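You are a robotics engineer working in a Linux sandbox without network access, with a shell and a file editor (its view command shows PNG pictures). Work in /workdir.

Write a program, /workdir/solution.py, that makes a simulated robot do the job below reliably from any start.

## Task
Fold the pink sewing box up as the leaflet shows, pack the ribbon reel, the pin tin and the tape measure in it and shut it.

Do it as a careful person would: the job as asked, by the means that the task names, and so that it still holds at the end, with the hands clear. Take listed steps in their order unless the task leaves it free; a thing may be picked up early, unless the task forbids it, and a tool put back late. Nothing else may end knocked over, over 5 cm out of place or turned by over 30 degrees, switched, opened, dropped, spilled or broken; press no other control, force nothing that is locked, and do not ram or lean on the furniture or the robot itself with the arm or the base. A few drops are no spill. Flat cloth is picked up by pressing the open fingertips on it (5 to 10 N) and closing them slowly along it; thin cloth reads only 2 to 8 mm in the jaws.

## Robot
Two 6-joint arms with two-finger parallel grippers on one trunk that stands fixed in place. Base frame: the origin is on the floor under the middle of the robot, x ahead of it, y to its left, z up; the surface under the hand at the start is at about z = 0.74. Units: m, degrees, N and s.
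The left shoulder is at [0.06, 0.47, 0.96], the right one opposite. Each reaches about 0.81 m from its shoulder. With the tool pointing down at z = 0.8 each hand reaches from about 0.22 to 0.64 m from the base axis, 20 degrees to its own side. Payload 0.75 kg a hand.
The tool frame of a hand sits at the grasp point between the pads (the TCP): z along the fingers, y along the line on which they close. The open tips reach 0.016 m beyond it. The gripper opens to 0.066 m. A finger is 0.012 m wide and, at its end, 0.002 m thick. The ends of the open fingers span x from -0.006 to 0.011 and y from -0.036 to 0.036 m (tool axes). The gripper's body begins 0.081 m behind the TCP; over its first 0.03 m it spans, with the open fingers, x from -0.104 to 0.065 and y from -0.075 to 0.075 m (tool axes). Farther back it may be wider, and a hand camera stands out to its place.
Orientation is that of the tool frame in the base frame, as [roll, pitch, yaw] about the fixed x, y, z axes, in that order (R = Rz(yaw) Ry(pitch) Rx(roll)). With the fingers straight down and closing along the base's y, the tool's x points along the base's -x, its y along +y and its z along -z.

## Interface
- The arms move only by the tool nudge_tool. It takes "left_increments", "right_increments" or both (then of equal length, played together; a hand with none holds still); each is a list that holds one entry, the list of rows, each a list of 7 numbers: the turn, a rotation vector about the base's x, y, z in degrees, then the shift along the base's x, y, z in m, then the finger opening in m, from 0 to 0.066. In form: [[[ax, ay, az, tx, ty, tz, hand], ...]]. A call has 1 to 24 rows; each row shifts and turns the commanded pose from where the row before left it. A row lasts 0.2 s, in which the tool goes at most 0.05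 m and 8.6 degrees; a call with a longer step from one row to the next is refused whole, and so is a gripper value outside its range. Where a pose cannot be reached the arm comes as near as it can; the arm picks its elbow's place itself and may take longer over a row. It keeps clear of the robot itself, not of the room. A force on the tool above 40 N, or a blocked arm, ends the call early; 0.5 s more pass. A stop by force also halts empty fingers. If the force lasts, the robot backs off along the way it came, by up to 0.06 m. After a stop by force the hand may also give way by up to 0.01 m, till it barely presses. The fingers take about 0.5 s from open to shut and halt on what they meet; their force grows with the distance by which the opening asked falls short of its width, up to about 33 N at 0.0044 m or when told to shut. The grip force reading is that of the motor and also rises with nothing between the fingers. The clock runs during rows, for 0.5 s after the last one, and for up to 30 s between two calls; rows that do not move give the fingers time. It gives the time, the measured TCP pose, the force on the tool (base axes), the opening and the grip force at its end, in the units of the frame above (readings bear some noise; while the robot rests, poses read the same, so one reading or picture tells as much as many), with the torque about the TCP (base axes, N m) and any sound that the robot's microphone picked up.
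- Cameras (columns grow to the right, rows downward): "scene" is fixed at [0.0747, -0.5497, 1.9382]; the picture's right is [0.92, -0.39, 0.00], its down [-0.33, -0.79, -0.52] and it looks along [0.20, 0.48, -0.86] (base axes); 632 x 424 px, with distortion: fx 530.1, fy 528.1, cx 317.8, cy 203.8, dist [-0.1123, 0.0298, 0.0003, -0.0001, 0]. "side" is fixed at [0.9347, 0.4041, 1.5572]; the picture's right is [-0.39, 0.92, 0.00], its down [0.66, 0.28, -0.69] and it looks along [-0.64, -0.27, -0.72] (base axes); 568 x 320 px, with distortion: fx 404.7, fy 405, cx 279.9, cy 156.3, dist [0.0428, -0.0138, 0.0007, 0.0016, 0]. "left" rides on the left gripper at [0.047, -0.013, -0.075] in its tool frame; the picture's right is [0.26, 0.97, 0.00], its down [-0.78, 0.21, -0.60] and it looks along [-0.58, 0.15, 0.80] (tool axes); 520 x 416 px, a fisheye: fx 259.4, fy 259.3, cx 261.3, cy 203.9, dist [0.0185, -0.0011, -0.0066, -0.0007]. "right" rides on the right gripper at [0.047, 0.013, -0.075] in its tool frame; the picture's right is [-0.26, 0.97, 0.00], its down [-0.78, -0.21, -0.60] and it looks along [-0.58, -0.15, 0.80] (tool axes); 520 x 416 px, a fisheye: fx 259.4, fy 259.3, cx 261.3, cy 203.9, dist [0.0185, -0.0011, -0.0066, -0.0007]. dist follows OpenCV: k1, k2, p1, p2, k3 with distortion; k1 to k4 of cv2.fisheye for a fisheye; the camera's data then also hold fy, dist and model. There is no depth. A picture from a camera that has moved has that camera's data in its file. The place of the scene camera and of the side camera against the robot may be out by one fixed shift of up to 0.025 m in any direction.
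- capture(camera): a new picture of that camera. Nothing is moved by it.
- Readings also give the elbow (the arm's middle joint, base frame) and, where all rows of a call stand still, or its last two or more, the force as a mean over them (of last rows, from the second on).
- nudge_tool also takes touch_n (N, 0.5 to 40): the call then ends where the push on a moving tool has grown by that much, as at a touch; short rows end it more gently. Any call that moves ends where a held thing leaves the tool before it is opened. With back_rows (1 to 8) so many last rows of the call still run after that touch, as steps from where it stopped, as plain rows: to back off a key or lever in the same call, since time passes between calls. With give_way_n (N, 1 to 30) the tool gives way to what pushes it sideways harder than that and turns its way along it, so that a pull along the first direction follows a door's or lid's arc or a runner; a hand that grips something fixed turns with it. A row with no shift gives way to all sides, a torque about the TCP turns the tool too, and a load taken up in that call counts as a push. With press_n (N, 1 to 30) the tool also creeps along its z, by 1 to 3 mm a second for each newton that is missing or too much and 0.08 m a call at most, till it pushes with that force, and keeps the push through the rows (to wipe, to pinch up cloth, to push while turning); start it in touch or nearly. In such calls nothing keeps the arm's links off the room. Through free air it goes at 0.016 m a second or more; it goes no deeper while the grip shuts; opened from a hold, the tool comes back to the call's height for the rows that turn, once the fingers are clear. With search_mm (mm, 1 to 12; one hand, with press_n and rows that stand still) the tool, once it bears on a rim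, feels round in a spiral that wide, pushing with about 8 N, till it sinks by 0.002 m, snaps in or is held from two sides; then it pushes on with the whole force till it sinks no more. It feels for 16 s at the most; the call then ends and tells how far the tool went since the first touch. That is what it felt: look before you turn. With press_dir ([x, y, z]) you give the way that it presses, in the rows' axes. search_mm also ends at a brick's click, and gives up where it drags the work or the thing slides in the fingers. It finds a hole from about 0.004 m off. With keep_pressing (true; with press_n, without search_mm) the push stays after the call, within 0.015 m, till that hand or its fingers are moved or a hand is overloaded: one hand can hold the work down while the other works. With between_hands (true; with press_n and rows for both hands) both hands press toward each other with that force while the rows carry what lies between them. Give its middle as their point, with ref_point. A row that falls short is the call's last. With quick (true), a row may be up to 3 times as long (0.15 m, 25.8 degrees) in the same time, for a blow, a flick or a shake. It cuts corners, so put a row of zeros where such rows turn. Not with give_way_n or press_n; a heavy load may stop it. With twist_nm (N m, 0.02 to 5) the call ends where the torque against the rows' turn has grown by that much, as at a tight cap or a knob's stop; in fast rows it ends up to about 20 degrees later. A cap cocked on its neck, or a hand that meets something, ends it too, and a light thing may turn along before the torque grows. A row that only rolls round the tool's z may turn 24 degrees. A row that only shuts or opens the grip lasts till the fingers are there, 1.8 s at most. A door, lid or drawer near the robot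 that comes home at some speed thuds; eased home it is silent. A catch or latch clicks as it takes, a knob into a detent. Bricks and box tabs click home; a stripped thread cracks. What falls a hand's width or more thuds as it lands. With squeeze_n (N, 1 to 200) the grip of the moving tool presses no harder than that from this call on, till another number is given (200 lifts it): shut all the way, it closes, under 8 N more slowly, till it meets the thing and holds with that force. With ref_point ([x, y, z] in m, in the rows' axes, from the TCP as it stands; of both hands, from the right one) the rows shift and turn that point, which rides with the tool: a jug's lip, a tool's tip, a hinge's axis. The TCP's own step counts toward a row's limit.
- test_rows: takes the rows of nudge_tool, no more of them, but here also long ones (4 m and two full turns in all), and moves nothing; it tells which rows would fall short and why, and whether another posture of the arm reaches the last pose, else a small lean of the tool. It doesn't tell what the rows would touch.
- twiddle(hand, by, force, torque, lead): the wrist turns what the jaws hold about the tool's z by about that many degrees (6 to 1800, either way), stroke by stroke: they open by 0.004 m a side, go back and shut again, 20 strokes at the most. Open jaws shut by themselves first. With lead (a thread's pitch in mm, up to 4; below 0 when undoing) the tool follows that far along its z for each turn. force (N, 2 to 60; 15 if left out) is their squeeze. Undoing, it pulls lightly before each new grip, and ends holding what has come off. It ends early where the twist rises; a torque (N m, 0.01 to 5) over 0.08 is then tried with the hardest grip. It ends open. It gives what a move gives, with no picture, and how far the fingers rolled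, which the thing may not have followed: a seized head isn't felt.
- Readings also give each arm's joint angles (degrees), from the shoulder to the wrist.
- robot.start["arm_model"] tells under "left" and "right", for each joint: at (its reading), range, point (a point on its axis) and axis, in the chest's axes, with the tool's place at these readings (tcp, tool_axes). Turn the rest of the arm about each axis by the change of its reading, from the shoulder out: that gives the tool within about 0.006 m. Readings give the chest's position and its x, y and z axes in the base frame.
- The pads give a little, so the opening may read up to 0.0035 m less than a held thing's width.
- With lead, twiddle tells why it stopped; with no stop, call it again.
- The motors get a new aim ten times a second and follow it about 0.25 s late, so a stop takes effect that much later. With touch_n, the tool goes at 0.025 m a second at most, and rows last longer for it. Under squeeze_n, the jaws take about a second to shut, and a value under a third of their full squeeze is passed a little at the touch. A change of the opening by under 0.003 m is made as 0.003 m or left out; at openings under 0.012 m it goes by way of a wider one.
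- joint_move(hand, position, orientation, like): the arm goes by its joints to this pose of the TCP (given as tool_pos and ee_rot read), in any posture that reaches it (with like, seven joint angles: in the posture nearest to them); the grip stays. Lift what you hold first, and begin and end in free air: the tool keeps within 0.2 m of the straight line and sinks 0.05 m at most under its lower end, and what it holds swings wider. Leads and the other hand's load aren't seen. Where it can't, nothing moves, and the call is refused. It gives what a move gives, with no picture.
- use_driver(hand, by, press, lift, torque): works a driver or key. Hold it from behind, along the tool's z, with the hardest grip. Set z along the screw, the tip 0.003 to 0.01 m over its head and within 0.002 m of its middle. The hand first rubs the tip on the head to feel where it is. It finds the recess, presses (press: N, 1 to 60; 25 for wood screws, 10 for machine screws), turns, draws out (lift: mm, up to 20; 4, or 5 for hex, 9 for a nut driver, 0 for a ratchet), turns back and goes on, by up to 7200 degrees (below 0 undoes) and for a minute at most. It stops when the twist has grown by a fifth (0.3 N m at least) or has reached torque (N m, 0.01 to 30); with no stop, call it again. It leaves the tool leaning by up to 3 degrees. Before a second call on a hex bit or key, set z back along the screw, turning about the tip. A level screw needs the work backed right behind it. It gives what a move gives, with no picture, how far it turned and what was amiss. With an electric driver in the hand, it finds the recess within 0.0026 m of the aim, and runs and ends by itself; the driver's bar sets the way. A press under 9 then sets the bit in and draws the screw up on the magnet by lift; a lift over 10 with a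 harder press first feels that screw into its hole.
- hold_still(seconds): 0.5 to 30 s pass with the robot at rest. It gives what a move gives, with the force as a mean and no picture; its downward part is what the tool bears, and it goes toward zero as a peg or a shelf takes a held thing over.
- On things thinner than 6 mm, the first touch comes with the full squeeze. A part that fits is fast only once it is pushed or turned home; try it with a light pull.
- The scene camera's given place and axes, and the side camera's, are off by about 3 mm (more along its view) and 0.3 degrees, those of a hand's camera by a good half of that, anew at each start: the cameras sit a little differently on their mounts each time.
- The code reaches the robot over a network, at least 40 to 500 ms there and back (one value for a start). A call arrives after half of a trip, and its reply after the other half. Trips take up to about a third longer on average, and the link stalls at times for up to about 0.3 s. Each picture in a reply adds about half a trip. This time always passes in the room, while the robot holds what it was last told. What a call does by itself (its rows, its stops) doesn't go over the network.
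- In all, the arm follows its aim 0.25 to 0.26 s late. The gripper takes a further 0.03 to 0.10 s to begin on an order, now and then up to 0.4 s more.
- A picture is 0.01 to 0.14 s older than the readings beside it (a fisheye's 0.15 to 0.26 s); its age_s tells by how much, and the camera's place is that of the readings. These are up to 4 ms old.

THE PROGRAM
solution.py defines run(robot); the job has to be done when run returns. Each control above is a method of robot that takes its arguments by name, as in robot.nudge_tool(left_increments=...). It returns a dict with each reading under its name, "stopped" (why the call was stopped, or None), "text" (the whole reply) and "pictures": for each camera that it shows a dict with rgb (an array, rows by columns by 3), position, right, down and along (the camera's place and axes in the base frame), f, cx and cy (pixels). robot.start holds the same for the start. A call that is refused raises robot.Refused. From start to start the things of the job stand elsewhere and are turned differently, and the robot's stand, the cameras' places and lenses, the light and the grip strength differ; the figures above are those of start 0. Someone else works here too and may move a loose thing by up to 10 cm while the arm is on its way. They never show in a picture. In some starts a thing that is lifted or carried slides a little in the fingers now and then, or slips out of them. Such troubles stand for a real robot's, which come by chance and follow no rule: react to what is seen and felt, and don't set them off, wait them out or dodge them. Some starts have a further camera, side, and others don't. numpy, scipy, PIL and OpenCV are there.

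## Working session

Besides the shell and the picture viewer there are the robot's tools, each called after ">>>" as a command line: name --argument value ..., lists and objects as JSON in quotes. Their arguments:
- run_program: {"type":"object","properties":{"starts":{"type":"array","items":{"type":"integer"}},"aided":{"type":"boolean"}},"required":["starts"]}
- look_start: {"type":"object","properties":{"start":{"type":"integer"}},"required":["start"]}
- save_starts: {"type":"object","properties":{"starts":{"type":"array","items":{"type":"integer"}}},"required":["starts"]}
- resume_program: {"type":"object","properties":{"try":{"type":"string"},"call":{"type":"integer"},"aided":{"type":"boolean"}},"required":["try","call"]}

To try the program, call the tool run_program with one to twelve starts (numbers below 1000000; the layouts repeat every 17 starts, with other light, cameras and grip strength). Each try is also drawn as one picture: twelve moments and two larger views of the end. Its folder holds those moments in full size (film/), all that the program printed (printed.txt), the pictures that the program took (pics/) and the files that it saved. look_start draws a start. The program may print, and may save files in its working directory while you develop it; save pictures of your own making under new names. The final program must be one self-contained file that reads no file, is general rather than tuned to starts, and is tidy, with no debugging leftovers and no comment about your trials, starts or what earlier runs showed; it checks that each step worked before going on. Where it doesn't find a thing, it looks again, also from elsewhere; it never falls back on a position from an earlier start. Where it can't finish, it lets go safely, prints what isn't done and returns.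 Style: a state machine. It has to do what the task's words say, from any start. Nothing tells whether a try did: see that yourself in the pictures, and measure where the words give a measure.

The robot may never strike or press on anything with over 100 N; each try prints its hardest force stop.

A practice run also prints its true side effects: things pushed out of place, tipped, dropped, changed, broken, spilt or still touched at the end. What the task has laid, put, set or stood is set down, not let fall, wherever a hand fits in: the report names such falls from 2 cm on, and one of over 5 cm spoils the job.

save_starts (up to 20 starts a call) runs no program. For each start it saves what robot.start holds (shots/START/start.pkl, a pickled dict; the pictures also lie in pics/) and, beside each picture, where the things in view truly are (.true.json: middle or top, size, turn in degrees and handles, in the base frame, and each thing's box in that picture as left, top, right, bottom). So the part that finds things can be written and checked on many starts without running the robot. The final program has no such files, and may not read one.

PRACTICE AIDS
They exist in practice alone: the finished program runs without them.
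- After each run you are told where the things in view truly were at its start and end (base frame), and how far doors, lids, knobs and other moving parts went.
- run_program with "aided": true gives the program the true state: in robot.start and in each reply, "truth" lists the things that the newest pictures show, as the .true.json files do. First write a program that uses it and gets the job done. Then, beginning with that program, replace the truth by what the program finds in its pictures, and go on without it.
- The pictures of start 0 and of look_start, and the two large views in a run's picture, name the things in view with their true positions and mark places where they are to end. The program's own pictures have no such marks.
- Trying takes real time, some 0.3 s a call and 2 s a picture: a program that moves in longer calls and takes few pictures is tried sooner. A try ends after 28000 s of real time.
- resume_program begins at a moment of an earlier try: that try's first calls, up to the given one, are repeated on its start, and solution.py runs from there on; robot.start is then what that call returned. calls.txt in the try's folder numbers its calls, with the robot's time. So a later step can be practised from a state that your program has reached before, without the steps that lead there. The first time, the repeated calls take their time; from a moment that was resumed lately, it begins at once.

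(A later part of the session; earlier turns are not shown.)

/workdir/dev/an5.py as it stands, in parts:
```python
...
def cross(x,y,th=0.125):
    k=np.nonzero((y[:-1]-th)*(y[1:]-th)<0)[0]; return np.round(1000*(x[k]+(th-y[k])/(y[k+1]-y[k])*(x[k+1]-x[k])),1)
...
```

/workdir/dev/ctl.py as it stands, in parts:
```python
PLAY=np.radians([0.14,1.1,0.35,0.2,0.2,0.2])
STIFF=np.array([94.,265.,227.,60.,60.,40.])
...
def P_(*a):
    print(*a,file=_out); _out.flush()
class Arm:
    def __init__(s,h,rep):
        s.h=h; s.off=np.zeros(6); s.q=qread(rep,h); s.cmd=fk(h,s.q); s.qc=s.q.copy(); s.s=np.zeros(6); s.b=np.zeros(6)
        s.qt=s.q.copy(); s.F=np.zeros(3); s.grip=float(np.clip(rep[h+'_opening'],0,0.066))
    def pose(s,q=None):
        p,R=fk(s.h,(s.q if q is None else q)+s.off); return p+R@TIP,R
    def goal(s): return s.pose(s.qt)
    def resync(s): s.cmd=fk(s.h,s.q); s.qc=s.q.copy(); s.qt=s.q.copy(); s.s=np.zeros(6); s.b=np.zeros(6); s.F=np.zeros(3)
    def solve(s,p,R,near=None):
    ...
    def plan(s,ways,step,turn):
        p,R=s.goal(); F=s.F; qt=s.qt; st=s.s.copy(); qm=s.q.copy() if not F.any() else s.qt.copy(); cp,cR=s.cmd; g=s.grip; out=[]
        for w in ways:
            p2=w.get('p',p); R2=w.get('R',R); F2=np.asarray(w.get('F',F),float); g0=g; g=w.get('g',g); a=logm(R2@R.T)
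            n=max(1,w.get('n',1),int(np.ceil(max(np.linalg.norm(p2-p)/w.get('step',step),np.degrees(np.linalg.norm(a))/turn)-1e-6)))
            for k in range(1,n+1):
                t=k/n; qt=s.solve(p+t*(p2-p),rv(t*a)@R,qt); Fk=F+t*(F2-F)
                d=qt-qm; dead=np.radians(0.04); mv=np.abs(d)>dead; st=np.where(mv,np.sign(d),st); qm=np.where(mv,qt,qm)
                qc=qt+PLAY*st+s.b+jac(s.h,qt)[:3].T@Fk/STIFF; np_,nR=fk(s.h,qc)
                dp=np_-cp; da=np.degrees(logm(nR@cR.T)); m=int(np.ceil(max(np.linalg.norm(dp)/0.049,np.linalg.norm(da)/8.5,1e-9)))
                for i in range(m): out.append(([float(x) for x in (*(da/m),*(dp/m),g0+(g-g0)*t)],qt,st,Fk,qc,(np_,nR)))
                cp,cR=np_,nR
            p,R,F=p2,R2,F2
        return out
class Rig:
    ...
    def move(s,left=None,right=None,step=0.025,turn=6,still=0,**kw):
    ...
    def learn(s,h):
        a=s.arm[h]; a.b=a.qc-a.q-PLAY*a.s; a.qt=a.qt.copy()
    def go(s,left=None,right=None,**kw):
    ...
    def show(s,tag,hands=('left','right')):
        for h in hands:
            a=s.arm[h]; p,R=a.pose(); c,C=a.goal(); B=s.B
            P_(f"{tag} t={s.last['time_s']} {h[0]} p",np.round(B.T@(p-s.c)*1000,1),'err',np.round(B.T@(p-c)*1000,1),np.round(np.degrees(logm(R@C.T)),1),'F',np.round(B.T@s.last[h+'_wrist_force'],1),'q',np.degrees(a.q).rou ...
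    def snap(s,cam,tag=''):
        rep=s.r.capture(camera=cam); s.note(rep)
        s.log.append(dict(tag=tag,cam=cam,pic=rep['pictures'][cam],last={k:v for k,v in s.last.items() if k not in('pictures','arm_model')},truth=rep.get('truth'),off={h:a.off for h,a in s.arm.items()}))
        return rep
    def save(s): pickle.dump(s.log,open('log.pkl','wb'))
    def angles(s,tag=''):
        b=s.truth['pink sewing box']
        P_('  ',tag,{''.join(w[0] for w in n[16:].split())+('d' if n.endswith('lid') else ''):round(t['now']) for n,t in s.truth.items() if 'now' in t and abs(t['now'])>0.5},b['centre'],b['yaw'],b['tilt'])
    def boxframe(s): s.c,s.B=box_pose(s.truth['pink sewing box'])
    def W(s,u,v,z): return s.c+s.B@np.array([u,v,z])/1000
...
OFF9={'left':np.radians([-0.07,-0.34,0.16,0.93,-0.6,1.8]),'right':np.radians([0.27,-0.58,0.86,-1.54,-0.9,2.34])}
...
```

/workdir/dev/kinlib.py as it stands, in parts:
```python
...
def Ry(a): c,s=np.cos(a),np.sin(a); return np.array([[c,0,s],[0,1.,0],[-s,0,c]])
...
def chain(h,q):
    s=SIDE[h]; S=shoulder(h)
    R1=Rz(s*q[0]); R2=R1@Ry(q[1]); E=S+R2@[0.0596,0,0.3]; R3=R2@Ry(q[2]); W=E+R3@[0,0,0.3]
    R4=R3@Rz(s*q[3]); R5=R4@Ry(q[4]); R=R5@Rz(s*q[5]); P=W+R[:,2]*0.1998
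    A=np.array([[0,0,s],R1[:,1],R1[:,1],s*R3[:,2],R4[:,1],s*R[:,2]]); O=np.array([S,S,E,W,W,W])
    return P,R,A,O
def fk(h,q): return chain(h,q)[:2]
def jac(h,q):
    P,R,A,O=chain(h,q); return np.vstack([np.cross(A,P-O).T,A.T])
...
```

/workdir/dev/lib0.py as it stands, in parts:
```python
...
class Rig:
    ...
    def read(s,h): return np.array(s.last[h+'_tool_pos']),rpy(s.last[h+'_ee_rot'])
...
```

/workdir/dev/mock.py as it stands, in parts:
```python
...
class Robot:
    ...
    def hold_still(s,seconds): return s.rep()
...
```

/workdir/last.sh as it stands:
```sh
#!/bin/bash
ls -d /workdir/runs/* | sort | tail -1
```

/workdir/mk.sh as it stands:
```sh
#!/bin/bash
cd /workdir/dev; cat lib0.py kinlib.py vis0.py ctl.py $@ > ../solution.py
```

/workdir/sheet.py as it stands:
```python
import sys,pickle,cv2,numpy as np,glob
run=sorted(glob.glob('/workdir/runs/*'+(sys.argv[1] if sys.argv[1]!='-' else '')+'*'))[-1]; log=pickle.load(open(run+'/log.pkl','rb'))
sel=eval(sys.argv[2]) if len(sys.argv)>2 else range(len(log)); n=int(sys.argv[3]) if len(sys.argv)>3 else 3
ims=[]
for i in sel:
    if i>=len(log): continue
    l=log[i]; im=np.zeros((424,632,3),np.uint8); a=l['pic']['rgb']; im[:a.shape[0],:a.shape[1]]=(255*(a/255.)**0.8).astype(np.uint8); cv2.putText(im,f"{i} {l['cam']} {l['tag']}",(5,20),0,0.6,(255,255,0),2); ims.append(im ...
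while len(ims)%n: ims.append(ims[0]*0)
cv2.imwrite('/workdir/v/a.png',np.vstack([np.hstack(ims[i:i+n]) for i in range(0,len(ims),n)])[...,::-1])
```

```bash
cd /workdir && python3 - <<'EOF'
s=open('dev/ctl.py').read()
a=s.index('PLAY='); b=s.index('STIFF=')
s=s[:a]+'''def friction(h,q):
    """half-width of each joint's dead band and its sag under gravity (rad)"""
    P,R,A,O=chain(h,q); S,E,W=O[0],O[2],O[3]; parts=[((S+E)/2,0.8,1),((E+W)/2,1.2,2),(W+0.08*R[:,2],1.0,5)]
    G=np.array([sum(m*np.cross(c-O[j],[0,0,-9.81])@A[j] for c,m,k in parts if k>=j) for j in range(6)])
    return np.radians([0.12,0.45+0.078*abs(G[1]),0.42,0.16,0.24,0.18]),np.radians([0,-0.148,-0.08,-0.3,-0.25,0])*G
'''+s[b:]
s=s.replace("s.s=np.zeros(6); s.b=np.zeros(6)\n        s.qt","s.s=np.zeros(6); s.bp=np.zeros(3); s.bR=np.eye(3)\n        s.qt")
s=s.replace("s.s=np.zeros(6); s.b=np.zeros(6); s.F","s.s=np.zeros(6); s.bp=np.zeros(3); s.bR=np.eye(3); s.F")
s=s.replace("qc=qt+PLAY*st+s.b+jac(s.h,qt)[:3].T@Fk/STIFF; np_,nR=fk(s.h,qc)","play,sag=friction(s.h,qt); qc=qt+play*st+sag+jac(s.h,qt)[:3].T@Fk/STIFF; np_,nR=fk(s.h,qc); np_=np_+s.bp; nR=nR@s.bR")
s=s.replace("a=s.arm[h]; a.b=a.qc-a.q-PLAY*a.s; a.qt=a.qt.copy()","a=s.arm[h]; play,sag=friction(h,a.q); p,R=fk(h,a.q+play*a.s+sag); a.bp=a.cmd[0]-p; a.bR=R.T@a.cmd[1]")
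open('dev/ctl.py','w').write(s)
EOF
cat > dev/e6.py <<'EOF'
def at(p,R,y=0,x=0): return dict(p=p-R@np.array([x,y,0])/1000,R=R)
def run(robot):
    g=Rig(robot); g.boxframe(); W,O=g.W,g.O; B=g.B
    for h in OFF9: g.arm[h].off=OFF9[h]
    def side(sg,lean,top,v0):
        R=B@Ry(np.radians(sg*lean))@B.T@O(30,-90,90)
        y=33*np.sign((R[:,1]@B[:,0])*sg); x=6*np.sign(-R[2,0]); dz=[0]
        def f(u,z,**k): return dict(at(W(sg*u,v0,z+dz[0]),R,y,x),**k)
        def now(): p,Rm=g.arm['right'].pose(); return B.T@(p+Rm@np.array([x,y,0])/1000-g.c)*1000
        def sh(t): g.show(t,['right']); P_('      finger',now().round(1))
        g.go(right=[f(153,70,g=0.066),f(153,16,step=0.01)]); sh('pre'); g.snap('right','pre')
        g.move(right=[f(153,-3,step=0.004)],still=2); sh('down'); dz[0]=now()[2]
        g.move(right=[f(153,0,F=[0,0,-2])],still=1); sh('rest')
        for u in (147,141,136,132):
            g.move(right=[f(u,0,step=0.003)],still=1); sh(f'in{u}'); g.angles()
        g.snap('right','in')
        for th,r in [(5,42),(10,42),(20,42),(35,42),(50,40),(70,35),(90,35)]+[(t,35) for t in top]:
            a=np.radians(th); g.move(right=[f(91.5+r*np.cos(a)+1.5*np.sin(a),r*np.sin(a)*(1.15 if th<30 else 1),step=0.003,F=[0,0,0])],still=1); sh(f'th{th}'); g.angles()
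            if th in (20,70): g.snap('right',f'th{th}')
            if th>=90:
                g.move(right=[f(130,30,step=0.01)],still=3); g.angles('released'); g.snap('right',f'rel{th}')
        g.move(right=[f(140,90)])
    try:
        g.go(left=[dict(p=W(0,60,100),R=O(35,90,90),g=0.066),dict(p=W(0,60,14))]); g.move(left=[dict(p=W(0,60,5),step=0.004),dict(F=[0,0,-12],n=2)],still=2); g.show('hold',['left'])
        g.snap('left','hold')
        side(1,20,(110,130),-40)
        g.snap('scene'); robot.hold_still(seconds=10); g.snap('side'); g.angles('later')
    finally: g.save()
EOF
./mk.sh e6.py; python3 dev/mock.py 9 2>&1 | tail
```

```text
LIMIT right 7 [ 38.  76.  25.  38.  76. -54.]
LIMIT right 7 [ 38.  76.  24.  38.  76. -54.]
LIMIT right 7 [ 38.  76.  24.  38.  76. -54.]
LIMIT right 7 [ 38.  76.  24.  38.  76. -54.]
LIMIT right 8 [ 38.  73.  27.  38.  76. -54.]
LIMIT right 8 [ 38.  73.  27.  38.  76. -54.]
LIMIT right 9 [ 38.  71.  29.  38.  75. -55.]
LIMIT right 9 [ 38.  70.  32.  38.  73. -56.]
LIMIT right 9 [ 38.  70.  32.  38.  73. -56.]
start 9 calls 25 time 52.7
```

```bash
cd /workdir && sed -i 's/O(30,-90,90)/O(45,-90,90)/; s/side(1,20,/side(1,15,/' dev/e6.py; sed -i 's/d\[1\]>70/d[1]>66/' dev/mock.py; ./mk.sh e6.py; python3 dev/mock.py 9 2>&1 | tail
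```

```text
start 9 calls 24 time 51.6
```

>>> run_program --starts '[9]' --aided true

```text
start 9: the program ran to its end; ended at 62 s after 36 calls; force stops 0; side effects: sewing box is still touched; picture: runs/008_start9/film.png
truly, at the start (base frame, m): pink sewing box middle [0.355, 0.049, 0.741], turned -3.0 degrees; ribbon reel middle [0.357, -0.297, 0.753], turned 52.0 degrees; pink sewing box inside top [0.355, 0.051, 0.743], turned -3.0 degrees; pin tin middle [0.432, -0.336, 0.753], turned 66.0 degrees; tape measure middle [0.508, -0.373, 0.753], turned 72.0 degrees; notions tray middle [0.432, -0.336, 0.744], turned 62.0 degrees; pink sewing box left side middle [0.239, 0.055, 0.741], turned to 0.0 degrees (shut 90.0, open 0.0); pink sewing box left front ear middle [0.232, -0.067, 0.741], turned to -0.0 degrees (shut 90.0, open 0.0); pink sewing box front wall middle [0.348, -0.072, 0.741], turned to -0.0 degrees (shut 90.0, open 0.0); pink sewing box wall top middle [0.347, -0.1, 0.741], turned to -0.0 degrees (shut 90.0, open 0.0); pink sewing box inner wall middle [0.346, -0.127, 0.741], turned to 0.0 degrees (shut 90.0, open 0.0); pink sewing box left back ear middle [0.245, 0.176, 0.741], turned to 0.0 degrees (shut 90.0, open 0.0); pink sewing box back wall middle [0.361, 0.17, 0.741], turned to -0.0 degrees (shut 90.0, open 0.0); pink sewing box right side middle [0.471, 0.043, 0.741], turned to 0.0 degrees (shut 90.0, open 0.0); pink sewing box right front ear middle [0.464, -0.079, 0.741], turned to -0.0 degrees (shut 90.0, open 0.0); pink sewing box right back ear middle [0.476, 0.164, 0.741], turned to 0.0 degrees (shut 90.0, open 0.0)
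truly, at the end (base frame, m): pink sewing box middle [0.353, 0.048, 0.741], turned -4.0 degrees; ribbon reel middle [0.357, -0.297, 0.753], turned 52.0 degrees; pink sewing box inside top [0.353, 0.049, 0.743], turned -4.0 degrees; pin tin middle [0.432, -0.336, 0.753], turned 66.0 degrees; pink sewing box back wall middle [0.361, 0.169, 0.741], turned to 0.0 degrees (shut 90.0, open 0.0); pink sewing box right side middle [0.469, 0.04, 0.742], turned to 0.7 degrees (shut 90.0, open 0.0); pink sewing box left back ear middle [0.245, 0.176, 0.742], turned to 0.0 degrees (shut 90.0, open 0.0); pink sewing box right back ear middle [0.477, 0.161, 0.742], turned to 0.0 degrees (shut 90.0, open 0.0); pink sewing box left side middle [0.237, 0.055, 0.742], turned to 0.0 degrees (shut 90.0, open 0.0); pink sewing box right front ear middle [0.461, -0.082, 0.742], turned to -0.0 degrees (shut 90.0, open 0.0); pink sewing box lid middle [0.368, 0.285, 0.741], turned to -0.0 degrees (shut 90.0, open 0.0); pink sewing box front wall middle [0.345, -0.073, 0.742], turned to -0.0 degrees (shut 90.0, open 0.0); pink sewing box wall top middle [0.344, -0.101, 0.742], turned to -0.0 degrees (shut 90.0, open 0.0); pink sewing box left lid wing middle [0.262, 0.295, 0.741], turned to 0.0 degrees (shut 90.0, open 0.0); pink sewing box right lid wing middle [0.474, 0.281, 0.741], turned to 0.0 degrees (shut 90.0, open 0.0); pink sewing box inner wall middle [0.342, -0.128, 0.742], turned to -0.0 degrees (shut 90.0, open 0.0)
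truly, parts that move: pink sewing box left side turns from 90 (shut) to 0 (open) degrees: 0 at the start, 0 to 0 on the way, 0 at the end; pink sewing box left front ear turns from 90 (shut) to 0 (open) degrees: -0 at the start, -0 to -0 on the way, 0 at the end; pink sewing box front wall turns from 90 (shut) to 0 (open) degrees: -0 at the start, -0 to -0 on the way, -0 at the end; pink sewing box wall top turns from 90 (shut) to 0 (open) degrees: -0 at the start, -0 to -0 on the way, -0 at the end; pink sewing box inner wall turns from 90 (shut) to 0 (open) degrees: 0 at the start, 0 to 0 on the way, -0 at the end; pink sewing box left back ear turns from 90 (shut) to 0 (open) degrees: 0 at the start, 0 to 0 on the way, 0 at the end; pink sewing box back wall turns from 90 (shut) to 0 (open) degrees: -0 at the start, -0 to -0 on the way, 0 at the end; pink sewing box right side turns from 90 (shut) to 0 (open) degrees: 0 at the start, 0 to 1.8 on the way, 0.7 at the end
```

```bash
cd /workdir && cat $(./last.sh)/out.txt | cut -c1-170; python3 sheet.py - 
```

```text
hold t=8.0 l p [ 0.6 60.5  5. ] err [0.6 0.5 0. ] [ 0.2 -0.1  0. ] F [ 1.5  1.8 14.5] q [ 38  35 111  68  31  63] o 0.066
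pre t=15.3 r p [123.6 -35.6  30.5] err [1.4 0.1 1.9] [ 0.1  0.1 -0.1] F [-14.5 -10.7   4.2] q [ 35  60  58  57  55 -79] o 0.066
      finger [154.3 -39.9  17.8]
down t=17.4 r p [122.7 -32.   18.1] err [0.5 3.7 8.4] [ 0.3 -0.5  0.5] F [-13.8 -10.8   8.7] q [ 36  62  57  58  54 -80] o 0.0657
      finger [153.6 -36.    5.7]
rest t=18.3 r p [122.6 -33.4  18.5] err [0.3 2.3 0.2] [-0.2  0.2 -0. ] F [13.9 11.2 -7.5] q [ 36  62  57  57  54 -79] o 0.066
      finger [153.3 -37.7   5.8]
in147 t=19.5 r p [117.1 -35.2  18.3] err [ 0.9  0.5 -0. ] [-0.2 -0.2  0.1] F [15.5 11.3 -7.9] q [ 36  60  60  58  53 -81] o 0.066
      finger [148.  -39.5   5.8]
    {} [0.355, 0.049, 0.741] -3.0 0
in141 t=20.7 r p [111.3 -36.2  18.7] err [ 1.1 -0.4  0.4] [-0.3 -0.4  0.1] F [16.2 12.  -7.3] q [ 36  59  62  59  52 -82] o 0.066
      finger [142.1 -40.4   6.3]
    {} [0.355, 0.049, 0.741] -3.0 0
in136 t=21.8 r p [110.4 -37.   19.4] err [ 5.2 -1.3  1.1] [-0.2 -0.8 -0.2] F [17.6 12.  -8.2] q [ 36  59  64  59  51 -83] o 0.066
      finger [141.3 -41.4   7.2]
    {'rs': 1} [0.354, 0.049, 0.741] -3.0 0
in132 t=23.0 r p [108.9 -38.6  20.2] err [ 7.6 -2.9  1.9] [-0.1 -0.9 -0.6] F [18.9 12.2 -7.9] q [ 36  58  65  60  51 -83] o 0.066
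      finger [139.8 -43.2   8.1]
    {'rs': 2} [0.353, 0.048, 0.741] -4.0 0
th5 t=24.3 r p [107.3 -37.9  25.2] err [ 4.6 -2.1  2.7] [ 0.  -0.  -0.2] F [-1.8 -1.2 -5.9] q [ 36  58  64  60  52 -82] o 0.066
      finger [138.1 -42.2  12.6]
    {'rs': 1} [0.353, 0.048, 0.741] -4.0 0
th10 t=25.5 r p [103.2 -34.7  31.7] err [0.8 1.1 5. ] [0.3 0.  0.1] F [13.4 12.  -7.4] q [ 37  57  65  60  52 -82] o 0.066
      finger [133.9 -38.8  19. ]
    {'rs': 1} [0.353, 0.048, 0.741] -4.0 0
th20 t=26.8 r p [ 99.9 -34.7  39.6] err [-0.8  1.1  4.8] [ 0.4 -0.1  0.2] F [14.2 11.2 -7.2] q [ 37  55  66  60  52 -82] o 0.066
      finger [130.7 -38.7  27. ]
    {'rs': 1} [0.353, 0.048, 0.741] -4.0 0
th35 t=28.3 r p [ 96.7 -34.3  46.6] err [0.8 1.5 4.2] [ 0.3 -0.1  0. ] F [13.9 11.1 -6.9] q [ 37  54  67  60  52 -82] o 0.066
      finger [127.5 -38.4  34. ]
    {'rs': 1} [0.353, 0.048, 0.741] -4.0 0
th50 t=29.9 r p [ 88.  -34.5  53.7] err [0.4 1.3 4.7] [ 0.1 -0.2 -0. ] F [14.1 10.4 -5.7] q [ 38  52  70  60  51 -82] o 0.066
      finger [118.8 -38.7  41.1]
    {'rs': 1} [0.353, 0.048, 0.741] -4.0 0
th70 t=31.7 r p [ 74.4 -34.1  55.8] err [0.3 1.7 4.6] [ 0.1 -0.3  0.2] F [12.6 10.7 -7. ] q [ 39  50  74  61  49 -83] o 0.066
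      finger [105.2 -38.2  43.3]
    {'rs': 1} [0.353, 0.048, 0.741] -4.0 0
th90 t=33.5 r p [ 62.9 -34.5  58. ] err [0.6 1.3 4.7] [ 0.1 -0.4  0.1] F [12.6 10.3 -6.5] q [ 40  48  77  63  48 -84] o 0.066
      finger [ 93.7 -38.6  45.6]
    {'rs': 1} [0.353, 0.048, 0.741] -4.0 0
   released {'rs': 1} [0.353, 0.048, 0.741] -4.0 0
th110 t=39.8 r p [ 50.5 -34.1  56.5] err [0.3 1.7 5.3] [ 0.4 -0.4  0.1] F [12.1  9.4 -6.3] q [ 41  47  80  65  46 -86] o 0.066
      finger [ 81.3 -38.2  44. ]
    {'rs': 1} [0.353, 0.048, 0.741] -4.0 0
   released {'rs': 1} [0.353, 0.048, 0.741] -4.0 0
th130 t=46.9 r p [ 40.1 -34.   49.8] err [0.7 1.8 4.7] [0.4 0.1 0.1] F [11.7  9.7 -6.5] q [ 42  47  82  67  45 -88] o 0.066
      finger [ 70.8 -38.1  37. ]
    {'rs': 1} [0.353, 0.048, 0.741] -4.0 0
   released {'rs': 1} [0.353, 0.048, 0.741] -4.0 0
   later {'rs': 1} [0.353, 0.048, 0.741] -4.0 0
```

View /workdir/v/a.png

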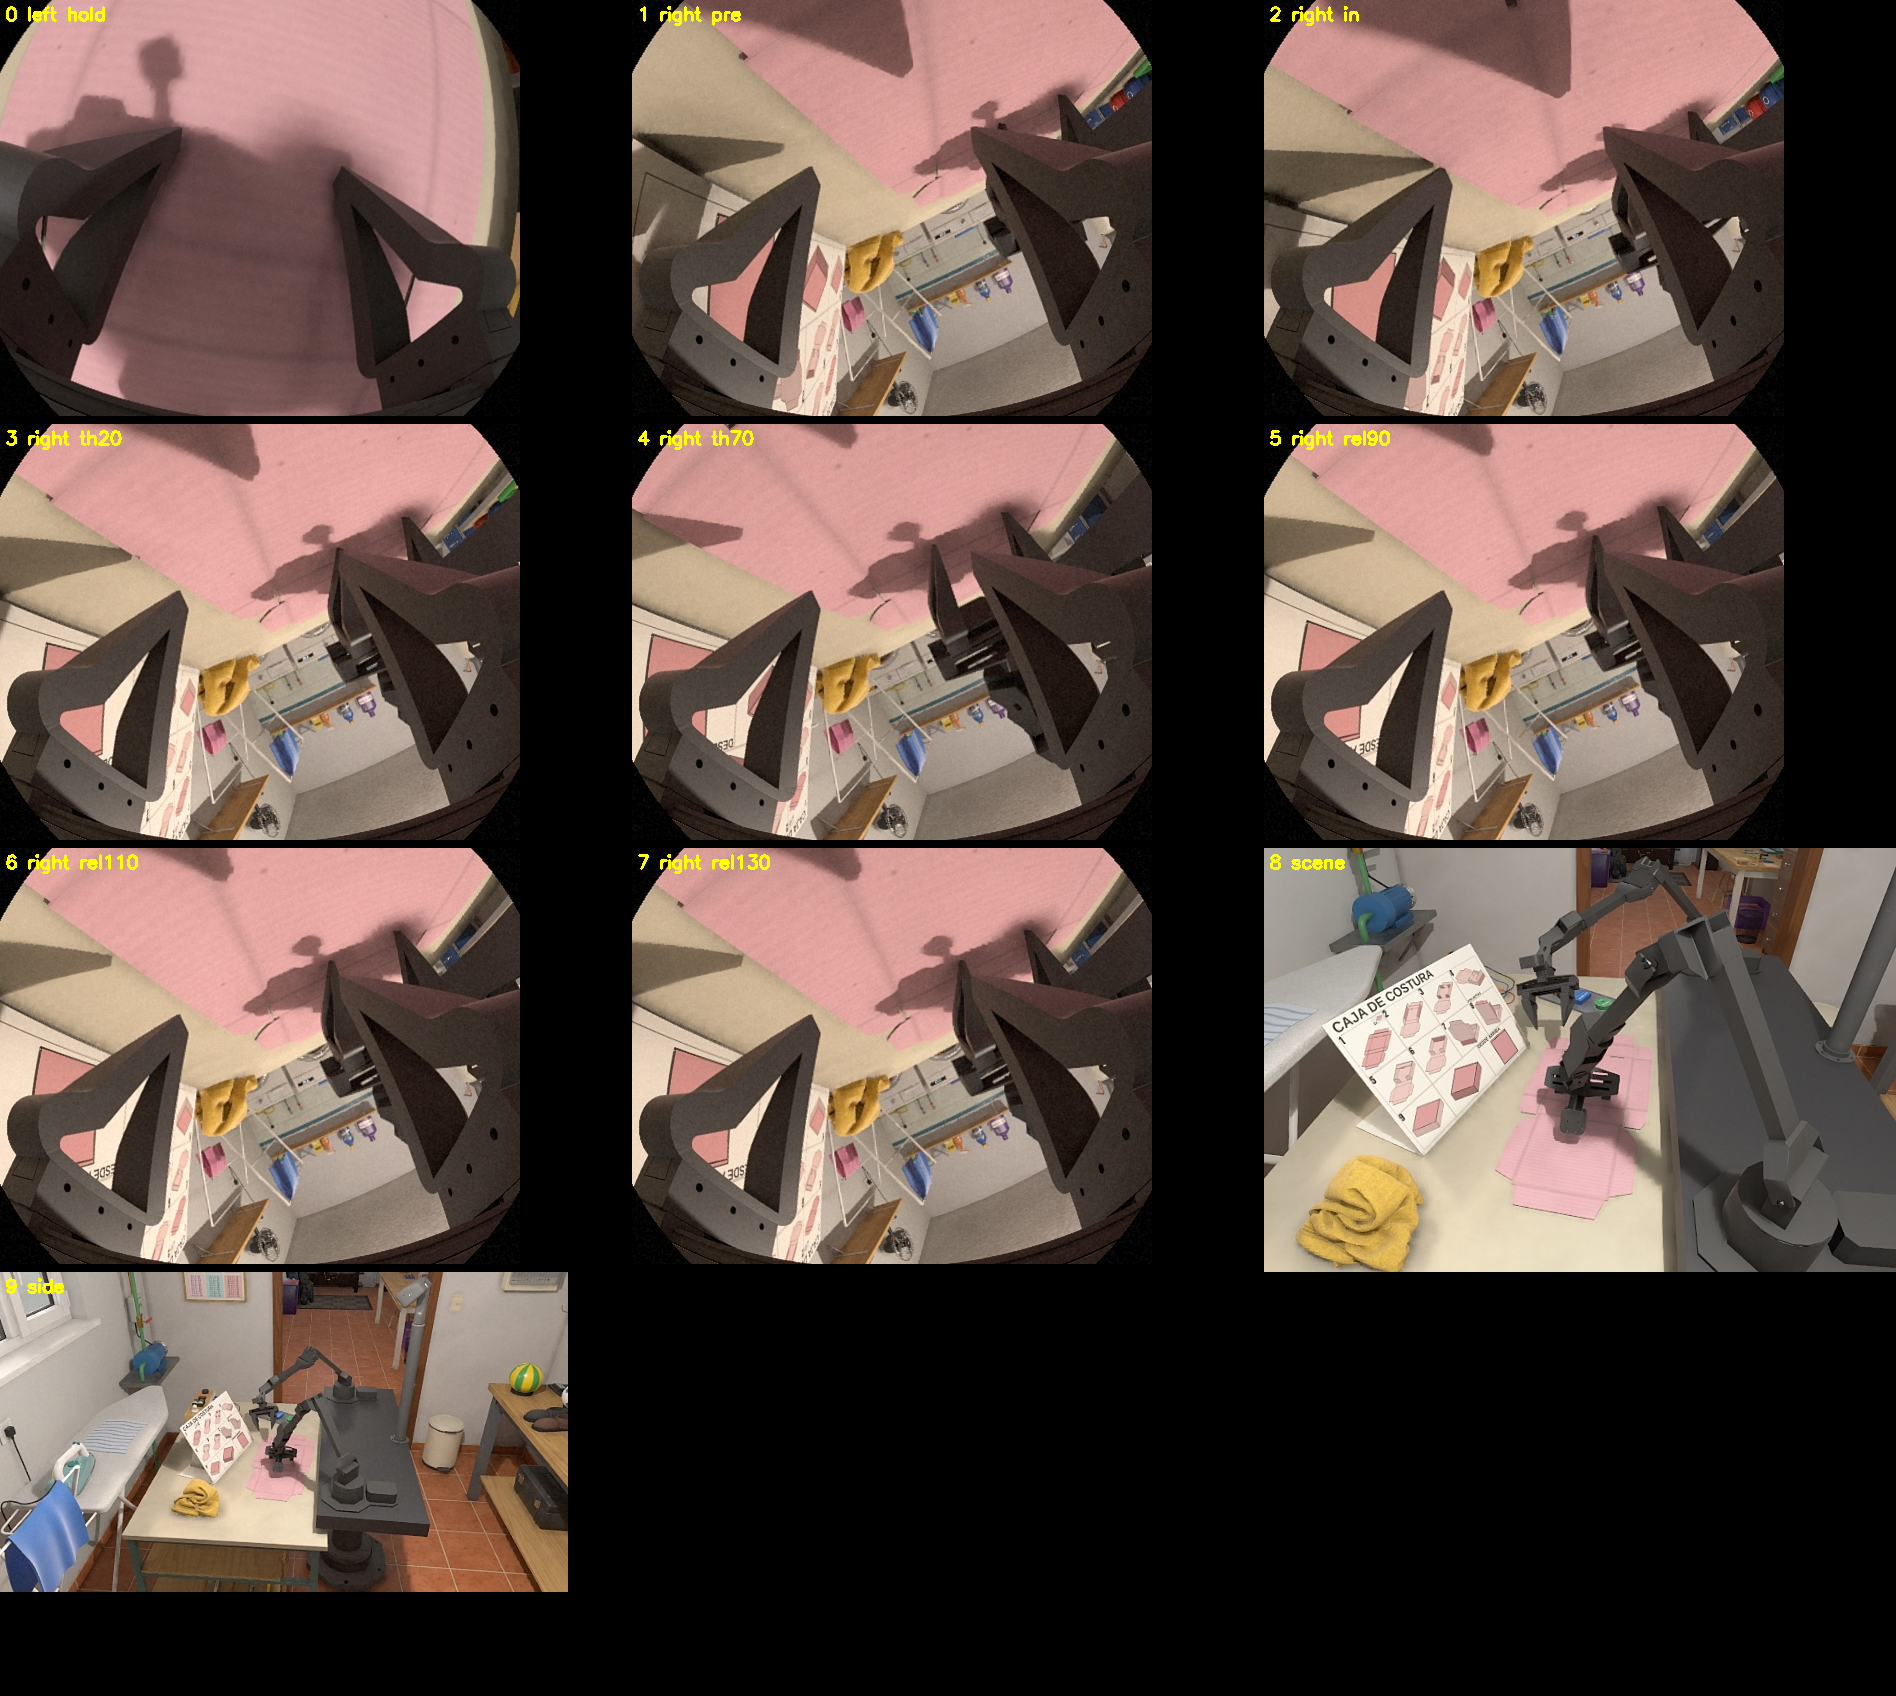

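```bash
cd /workdir && sed -i "s/round(t\['now'\]) for n,t/round(t['now'],1) for n,t/" dev/ctl.py && cat > dev/e7.py <<'EOF'
def at(p,R,y=0,x=0): return dict(p=p-R@np.array([x,y,0])/1000,R=R)
def run(robot):
    g=Rig(robot); g.boxframe(); W,O=g.W,g.O; B=g.B
    for h in OFF9: g.arm[h].off=OFF9[h]
    def side(sg,lean,top,v0,N):
        R=B@Ry(np.radians(sg*lean))@B.T@O(45,-90,90)
        y=33*np.sign((R[:,1]@B[:,0])*sg); x=6*np.sign(-R[2,0]); dz=[0]
        def f(u,z,**k): return dict(at(W(sg*u,v0,z+dz[0]),R,y,x),**k)
        def now(): p,Rm=g.arm['right'].pose(); return B.T@(p+Rm@np.array([x,y,0])/1000-g.c)*1000
        def sh(t): P_(t,'finger',now().round(1),'F',np.round(B.T@g.last['right_wrist_force'],1),'hold',np.round(B.T@(g.arm['left'].pose()[0]-g.c)*1000,1)); g.angles()
        g.go(right=[f(153,70,g=0.066),f(153,16,step=0.01)])
        g.move(right=[f(153,0,step=0.004)],still=2); dz[0]=now()[2]
        g.move(right=[f(153,0,F=[0,0,-2]),f(141,0,step=0.003)],still=1); sh('edge')
        for n in (N/2,N):
            g.move(right=[f(141,0,F=B@[-n,0,-1],n=3)],left=[dict(F=B@[n*0.7,0,-20])],still=1); sh(f'push{n}')
        g.snap('right','in')
        for th,r,n in [(2,49.5,N),(5,49.5,N),(10,49.5,N),(20,49,N),(35,47,N/2),(50,42,0),(70,35,0),(90,35,0)]+[(t,35,0) for t in top]:
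            a=np.radians(th); g.move(right=[f(91.5+r*np.cos(a)+1.5*np.sin(a),r*np.sin(a),step=0.002,F=B@[-n,0,0])],left=[dict(F=B@[n*0.7,0,-20])],still=1); sh(f'th{th}')
            if th in (20,70): g.snap('right',f'th{th}')
            if th>=90:
                g.move(right=[f(130,30,step=0.01)],still=3); g.angles('released'); g.snap('right',f'rel{th}')
        g.move(right=[f(140,90)])
    try:
        g.go(left=[dict(p=W(-30,10,100),R=O(45,90,90),g=0.066),dict(p=W(-30,10,14))]); g.move(left=[dict(p=W(-30,10,5),step=0.004),dict(F=[0,0,-20],n=2)],still=2); g.show('hold',['left'])
        side(1,20,(110,130),-15,8)
        robot.hold_still(seconds=10); g.snap('side'); g.angles('later')
    finally: g.save()
EOF
./mk.sh e7.py; python3 dev/mock.py 9 2>&1 | tail -5
```

```text
LIMIT right 8 [ 37.  70.  43.  56.  61. -70.]
LIMIT right 8 [ 37.  70.  43.  56.  61. -70.]
LIMIT right 9 [ 37.  67.  44.  55.  60. -70.]
LIMIT right 9 [ 37.  67.  46.  56.  60. -70.]
start 9 calls 27 time 61.5
```

```bash
cd /workdir && sed -i 's/O(45,-90,90)/O(50,-90,90)/; s/side(1,20,(110,130),-15,8)/side(1,18,(110,130),-25,8)/; s/W(-30,10,/W(-30,0,/g' dev/e7.py; ./mk.sh e7.py; python3 dev/mock.py 9 2>&1 | tail -5
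```

```text
start 9 calls 26 time 60.4
```

>>> run_program --starts '[9]' --aided true

```text
start 9: the program ran to its end; ended at 68 s after 33 calls; force stops 0; side effects: sewing box is still touched; picture: runs/009_start9/film.png
truly, at the start (base frame, m): pink sewing box middle [0.355, 0.049, 0.741], turned -3.0 degrees; ribbon reel middle [0.357, -0.297, 0.753], turned 52.0 degrees; pink sewing box inside top [0.355, 0.051, 0.743], turned -3.0 degrees; pin tin middle [0.432, -0.336, 0.753], turned 66.0 degrees; tape measure middle [0.508, -0.373, 0.753], turned 72.0 degrees; notions tray middle [0.432, -0.336, 0.744], turned 62.0 degrees; pink sewing box left side middle [0.239, 0.055, 0.741], turned to 0.0 degrees (shut 90.0, open 0.0); pink sewing box left front ear middle [0.232, -0.067, 0.741], turned to -0.0 degrees (shut 90.0, open 0.0); pink sewing box front wall middle [0.348, -0.072, 0.741], turned to -0.0 degrees (shut 90.0, open 0.0); pink sewing box wall top middle [0.347, -0.1, 0.741], turned to -0.0 degrees (shut 90.0, open 0.0); pink sewing box inner wall middle [0.346, -0.127, 0.741], turned to 0.0 degrees (shut 90.0, open 0.0); pink sewing box left back ear middle [0.245, 0.176, 0.741], turned to 0.0 degrees (shut 90.0, open 0.0); pink sewing box back wall middle [0.361, 0.17, 0.741], turned to -0.0 degrees (shut 90.0, open 0.0); pink sewing box right side middle [0.471, 0.043, 0.741], turned to 0.0 degrees (shut 90.0, open 0.0); pink sewing box right front ear middle [0.464, -0.079, 0.741], turned to -0.0 degrees (shut 90.0, open 0.0); pink sewing box right back ear middle [0.476, 0.164, 0.741], turned to 0.0 degrees (shut 90.0, open 0.0)
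truly, at the end (base frame, m): pink sewing box middle [0.355, 0.049, 0.741], turned -3.0 degrees; ribbon reel middle [0.357, -0.297, 0.753], turned 52.0 degrees; pink sewing box inside top [0.355, 0.051, 0.743], turned -3.0 degrees; pin tin middle [0.432, -0.336, 0.753], turned 66.0 degrees; tape measure middle [0.508, -0.373, 0.753], turned 72.0 degrees; pink sewing box left side middle [0.239, 0.055, 0.741], turned to 0.0 degrees (shut 90.0, open 0.0); pink sewing box back wall middle [0.361, 0.17, 0.741], turned to 0.0 degrees (shut 90.0, open 0.0); pink sewing box right side middle [0.471, 0.043, 0.745], turned to 8.2 degrees (shut 90.0, open 0.0); pink sewing box front wall middle [0.349, -0.072, 0.742], turned to 0.0 degrees (shut 90.0, open 0.0); pink sewing box left back ear middle [0.245, 0.175, 0.742], turned to 0.0 degrees (shut 90.0, open 0.0); pink sewing box right front ear middle [0.464, -0.079, 0.745], turned to 0.0 degrees (shut 90.0, open 0.0); pink sewing box left front ear middle [0.233, -0.068, 0.742], turned to 0.0 degrees (shut 90.0, open 0.0); pink sewing box wall top middle [0.347, -0.1, 0.742], turned to -0.0 degrees (shut 90.0, open 0.0); pink sewing box right back ear middle [0.476, 0.164, 0.745], turned to 0.0 degrees (shut 90.0, open 0.0); pink sewing box inner wall middle [0.346, -0.127, 0.742], turned to -0.0 degrees (shut 90.0, open 0.0); pink sewing box lid middle [0.366, 0.286, 0.741], turned to -0.0 degrees (shut 90.0, open 0.0)
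truly, parts that move: pink sewing box left side turns from 90 (shut) to 0 (open) degrees: 0 at the start, 0 to 0 on the way, 0 at the end; pink sewing box left front ear turns from 90 (shut) to 0 (open) degrees: -0 at the start, -0 to -0 on the way, 0 at the end; pink sewing box front wall turns from 90 (shut) to 0 (open) degrees: -0 at the start, -0 to -0 on the way, 0 at the end; pink sewing box wall top turns from 90 (shut) to 0 (open) degrees: -0 at the start, -0 to -0 on the way, -0 at the end; pink sewing box inner wall turns from 90 (shut) to 0 (open) degrees: 0 at the start, 0 to 0 on the way, -0 at the end; pink sewing box left back ear turns from 90 (shut) to 0 (open) degrees: 0 at the start, 0 to 0 on the way, 0 at the end; pink sewing box back wall turns from 90 (shut) to 0 (open) degrees: -0 at the start, -0 to -0 on the way, 0 at the end; pink sewing box right side turns from 90 (shut) to 0 (open) degrees: 0 at the start, 0 to 21.3 on the way, 8.2 at the end
```

```bash
cd /workdir && cat $(./last.sh)/out.txt | cut -c1-170; python3 sheet.py - 
```

```text
hold t=7.7 l p [-30.1   0.8   4.7] err [-0.1  0.8 -0.3] [ 0.1 -0.1 -0.3] F [ 0.1  1.2 23.9] q [ 44  39 112  95  33  43] o 0.0657
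edge finger [146.1 -27.3   6.1] F [15.6 11.3 -6.4] hold [-30.    0.9   4.7]
    {} [0.355, 0.049, 0.741] -3.0 0
push4.0 finger [142.2 -26.2   6. ] F [13.2  5.1 -6.3] hold [-30.1   0.9   4.8]
    {} [0.355, 0.049, 0.741] -3.0 0
push8 finger [141.9 -26.2   7.5] F [23.7  7.  -7.9] hold [-30.    0.7   4.9]
    {'rs': 1.6} [0.355, 0.049, 0.741] -3.0 0
th2 finger [141.6 -26.4  10.2] F [13.7 -0.8 -4.5] hold [-30.1   0.7   4.8]
    {'rs': 4.6} [0.355, 0.049, 0.741] -3.0 0
th5 finger [141.5 -26.6  12. ] F [18.5  3.  -7. ] hold [-30.1   0.7   4.8]
    {'rs': 6.9} [0.355, 0.049, 0.741] -3.0 0
th10 finger [141.  -26.3  15.1] F [26.3 10.2 -9.3] hold [-30.1   0.7   4.8]
    {'rs': 10.5} [0.355, 0.049, 0.741] -3.0 0
th20 finger [138.8 -26.6  23.8] F [22.9  7.  -8.3] hold [-30.1   0.7   4.9]
    {'rs': 21.3} [0.355, 0.049, 0.741] -3.0 0
th35 finger [117.3 -17.5  31. ] F [14.  11.  -7.4] hold [-29.9   0.9   4.8]
    {'rs': 8.2} [0.355, 0.049, 0.741] -3.0 0
th50 finger [119.6 -23.3  38.6] F [13.7 11.4 -6.8] hold [-29.9   1.    4.8]
    {'rs': 8.2} [0.355, 0.049, 0.741] -3.0 0
th70 finger [106.2 -26.   39.5] F [13.1 10.7 -6.6] hold [-29.9   1.    4.8]
    {'rs': 8.2} [0.355, 0.049, 0.741] -3.0 0
th90 finger [ 95.4 -24.8  40.6] F [11.8 10.  -6.4] hold [-29.9   1.    4.8]
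    {'rs': 8.2} [0.355, 0.049, 0.741] -3.0 0
   released {'rs': 8.2} [0.355, 0.049, 0.741] -3.0 0
th110 finger [ 82.  -25.4  39.4] F [11.5  9.9 -8. ] hold [-29.9   1.    4.8]
    {'rs': 8.2} [0.355, 0.049, 0.741] -3.0 0
   released {'rs': 8.2} [0.355, 0.049, 0.741] -3.0 0
th130 finger [ 69.7 -26.9  34.7] F [11.4  9.2 -7.1] hold [-29.9   1.    4.8]
    {'rs': 8.2} [0.355, 0.049, 0.741] -3.0 0
   released {'rs': 8.2} [0.355, 0.049, 0.741] -3.0 0
   later {'rs': 8.2} [0.355, 0.049, 0.741] -3.0 0
```

```bash
cd /workdir && python3 - <<'EOF'
s=open('dev/e7.py').read()
a=s.index("        for th,r,n in"); b=s.index("        g.move(right=[f(140,90)])")
s=s[:a]+'''        def arc(th,r,n,**k):
            a=np.radians(th); return f(91.5+r*np.cos(a)+1.5*np.sin(a),r*np.sin(a),F=B@[-n*np.cos(a),0,-n*np.sin(a)*0.0],**k)
        for th in (10,20,30):
            g.move(right=[arc(th,49.5,N,step=0.002)],still=1); sh(f'th{th}')
        g.snap('right','up')
        g.move(right=[arc(30,49.5,0,n=2),arc(25,60,0),f(148,3)],left=[dict(F=[0,0,-20])],still=2); sh('free'); g.snap('right','free')
        for th,r,n in [(3,45,1),(15,42,1),(30,38,1),(50,36,1),(70,36,1),(90,36,2)]+[(t,36,2) for t in top]:
            g.move(right=[arc(th,r,n,step=0.004)],still=1); sh(f'th{th}')
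            if th in (30,70): g.snap('right',f'th{th}')
            if th>=90:
                g.move(right=[f(130,30,step=0.01,F=[0,0,0])],still=3); g.angles('released'); g.snap('right',f'rel{th}')
'''+s[b:]
s=s.replace('(110,130),-25,8','(110,130,150),-25,8')
open('dev/e7.py','w').write(s)
EOF
./mk.sh e7.py; python3 dev/mock.py 9 2>&1 | tail -5
```

```text
    ~~~~^^^^^^^^^^^^^^^^^^^^^^^^^^
  File "/workdir/solution.py", line 254, in side
    g.move(right=[arc(30,49.5,0,n=2),arc(25,60,0),f(148,3)],left=[dict(F=[0,0,-20])],still=2); sh('free'); g.snap('right','free')
                  ~~~^^^^^^^^^^^^^^^
TypeError: run.<locals>.side.<locals>.arc() got multiple values for argument 'n'
```

>>> run_program --starts '[9]' --aided true

```text
start 9: the program crashed; ended at 26 s after 14 calls; force stops 0; side effects: sewing box is still touched; sewing box right side is still touched; picture: runs/010_start9/film.png
truly, at the start (base frame, m): pink sewing box middle [0.355, 0.049, 0.741], turned -3.0 degrees; ribbon reel middle [0.357, -0.297, 0.753], turned 52.0 degrees; pink sewing box inside top [0.355, 0.051, 0.743], turned -3.0 degrees; pin tin middle [0.432, -0.336, 0.753], turned 66.0 degrees; tape measure middle [0.508, -0.373, 0.753], turned 72.0 degrees; notions tray middle [0.432, -0.336, 0.744], turned 62.0 degrees; pink sewing box left side middle [0.239, 0.055, 0.741], turned to 0.0 degrees (shut 90.0, open 0.0); pink sewing box left front ear middle [0.232, -0.067, 0.741], turned to -0.0 degrees (shut 90.0, open 0.0); pink sewing box front wall middle [0.348, -0.072, 0.741], turned to -0.0 degrees (shut 90.0, open 0.0); pink sewing box wall top middle [0.347, -0.1, 0.741], turned to -0.0 degrees (shut 90.0, open 0.0); pink sewing box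 inner wall middle [0.346, -0.127, 0.741], turned to 0.0 degrees (shut 90.0, open 0.0); pink sewing box left back ear middle [0.245, 0.176, 0.741], turned to 0.0 degrees (shut 90.0, open 0.0); pink sewing box back wall middle [0.361, 0.17, 0.741], turned to -0.0 degrees (shut 90.0, open 0.0); pink sewing box right side middle [0.471, 0.043, 0.741], turned to 0.0 degrees (shut 90.0, open 0.0); pink sewing box right front ear middle [0.464, -0.079, 0.741], turned to -0.0 degrees (shut 90.0, open 0.0); pink sewing box right back ear middle [0.476, 0.164, 0.741], turned to 0.0 degrees (shut 90.0, open 0.0)
truly, at the end (base frame, m): pink sewing box middle [0.355, 0.049, 0.741], turned -3.0 degrees; ribbon reel middle [0.357, -0.297, 0.753], turned 52.0 degrees; pink sewing box inside top [0.355, 0.051, 0.743], turned -3.0 degrees; pin tin middle [0.432, -0.336, 0.753], turned 66.0 degrees; tape measure middle [0.508, -0.373, 0.753], turned 72.0 degrees; pink sewing box right side middle [0.467, 0.043, 0.754], turned to 30.4 degrees (shut 90.0, open 0.0); pink sewing box left side middle [0.239, 0.055, 0.741], turned to 0.0 degrees (shut 90.0, open 0.0); pink sewing box right front ear middle [0.461, -0.079, 0.754], turned to 0.0 degrees (shut 90.0, open 0.0); pink sewing box back wall middle [0.361, 0.17, 0.741], turned to 0.0 degrees (shut 90.0, open 0.0); pink sewing box front wall middle [0.349, -0.072, 0.742], turned to 0.0 degrees (shut 90.0, open 0.0); pink sewing box left back ear middle [0.245, 0.175, 0.741], turned to 0.0 degrees (shut 90.0, open 0.0); pink sewing box left front ear middle [0.233, -0.068, 0.742], turned to 0.0 degrees (shut 90.0, open 0.0); pink sewing box right back ear middle [0.473, 0.164, 0.754], turned to 0.0 degrees (shut 90.0, open 0.0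); pink sewing box wall top middle [0.347, -0.1, 0.742], turned to -0.0 degrees (shut 90.0, open 0.0); pink sewing box inner wall middle [0.346, -0.127, 0.742], turned to -0.0 degrees (shut 90.0, open 0.0); pink sewing box lid middle [0.367, 0.286, 0.742], turned to -0.0 degrees (shut 90.0, open 0.0)
truly, parts that move: pink sewing box left side turns from 90 (shut) to 0 (open) degrees: 0 at the start, 0 to 0 on the way, 0 at the end; pink sewing box left front ear turns from 90 (shut) to 0 (open) degrees: -0 at the start, -0 to -0 on the way, 0 at the end; pink sewing box front wall turns from 90 (shut) to 0 (open) degrees: -0 at the start, -0 to -0 on the way, 0 at the end; pink sewing box wall top turns from 90 (shut) to 0 (open) degrees: -0 at the start, -0 to -0 on the way, -0 at the end; pink sewing box inner wall turns from 90 (shut) to 0 (open) degrees: 0 at the start, 0 to 0 on the way, -0 at the end; pink sewing box left back ear turns from 90 (shut) to 0 (open) degrees: 0 at the start, 0 to 0 on the way, 0 at the end; pink sewing box back wall turns from 90 (shut) to 0 (open) degrees: -0 at the start, -0 to -0 on the way, 0 at the end; pink sewing box right side turns from 90 (shut) to 0 (open) degrees: 0 at the start, 0 to 30.4 on the way, 30.4 at the end
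Traceback (most recent call last):
  File "solution.py", line 263, in run
    side(1,18,(110,130,150),-25,8)
    ~~~~^^^^^^^^^^^^^^^^^^^^^^^^^^
  File "solution.py", line 254, in side
    g.move(right=[arc(30,49.5,0,n=2),arc(25,60,0),f(148,3)],left=[dict(F=[0,0,-20])],still=2); sh('free'); g.snap('right','free')
                  ~~~^^^^^^^^^^^^^^^
TypeError: run.<locals>.side.<locals>.arc() got multiple values for argument 'n'
```

```bash
cd /workdir && cat $(./last.sh)/out.txt | cut -c1-170; python3 sheet.py - "range(1,10)"
```

```text
hold t=7.7 l p [-30.1   0.8   4.7] err [-0.1  0.8 -0.3] [ 0.1 -0.1 -0.3] F [ 0.1  1.2 23.9] q [ 44  39 112  95  33  43] o 0.0657
edge finger [146.1 -27.3   6.1] F [15.6 11.3 -6.4] hold [-30.    0.9   4.7]
    {} [0.355, 0.049, 0.741] -3.0 0
push4.0 finger [142.2 -26.2   6. ] F [13.2  5.1 -6.3] hold [-30.1   0.9   4.8]
    {} [0.355, 0.049, 0.741] -3.0 0
push8 finger [141.9 -26.2   7.5] F [21.6  5.2 -7.2] hold [-30.    0.7   4.9]
    {'rs': 1.6} [0.355, 0.049, 0.741] -3.0 0
th10 finger [140.9 -26.4  16.4] F [27.6 11.5 -8.4] hold [-30.1   0.7   4.9]
    {'rs': 11.9} [0.355, 0.049, 0.741] -3.0 0
th20 finger [138.9 -26.7  23.7] F [25.6 10.6 -8.9] hold [-30.1   0.6   4.9]
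    {'rs': 21.1} [0.355, 0.049, 0.741] -3.0 0
th30 finger [135.6 -26.5  30.8] F [23.6  8.9 -7.2] hold [-30.    0.6   4.9]
    {'rs': 30.4} [0.355, 0.049, 0.741] -3.0 0
```

```bash
cd /workdir && sed -i 's/arc(30,49.5,0,n=2),arc(25,60,0)/arc(30,49.5,0),arc(25,58,0,step=0.005)/' dev/e7.py; ./mk.sh e7.py; python3 dev/mock.py 9 2>&1 | tail -5
```

```text
start 9 calls 28 time 63.2
```

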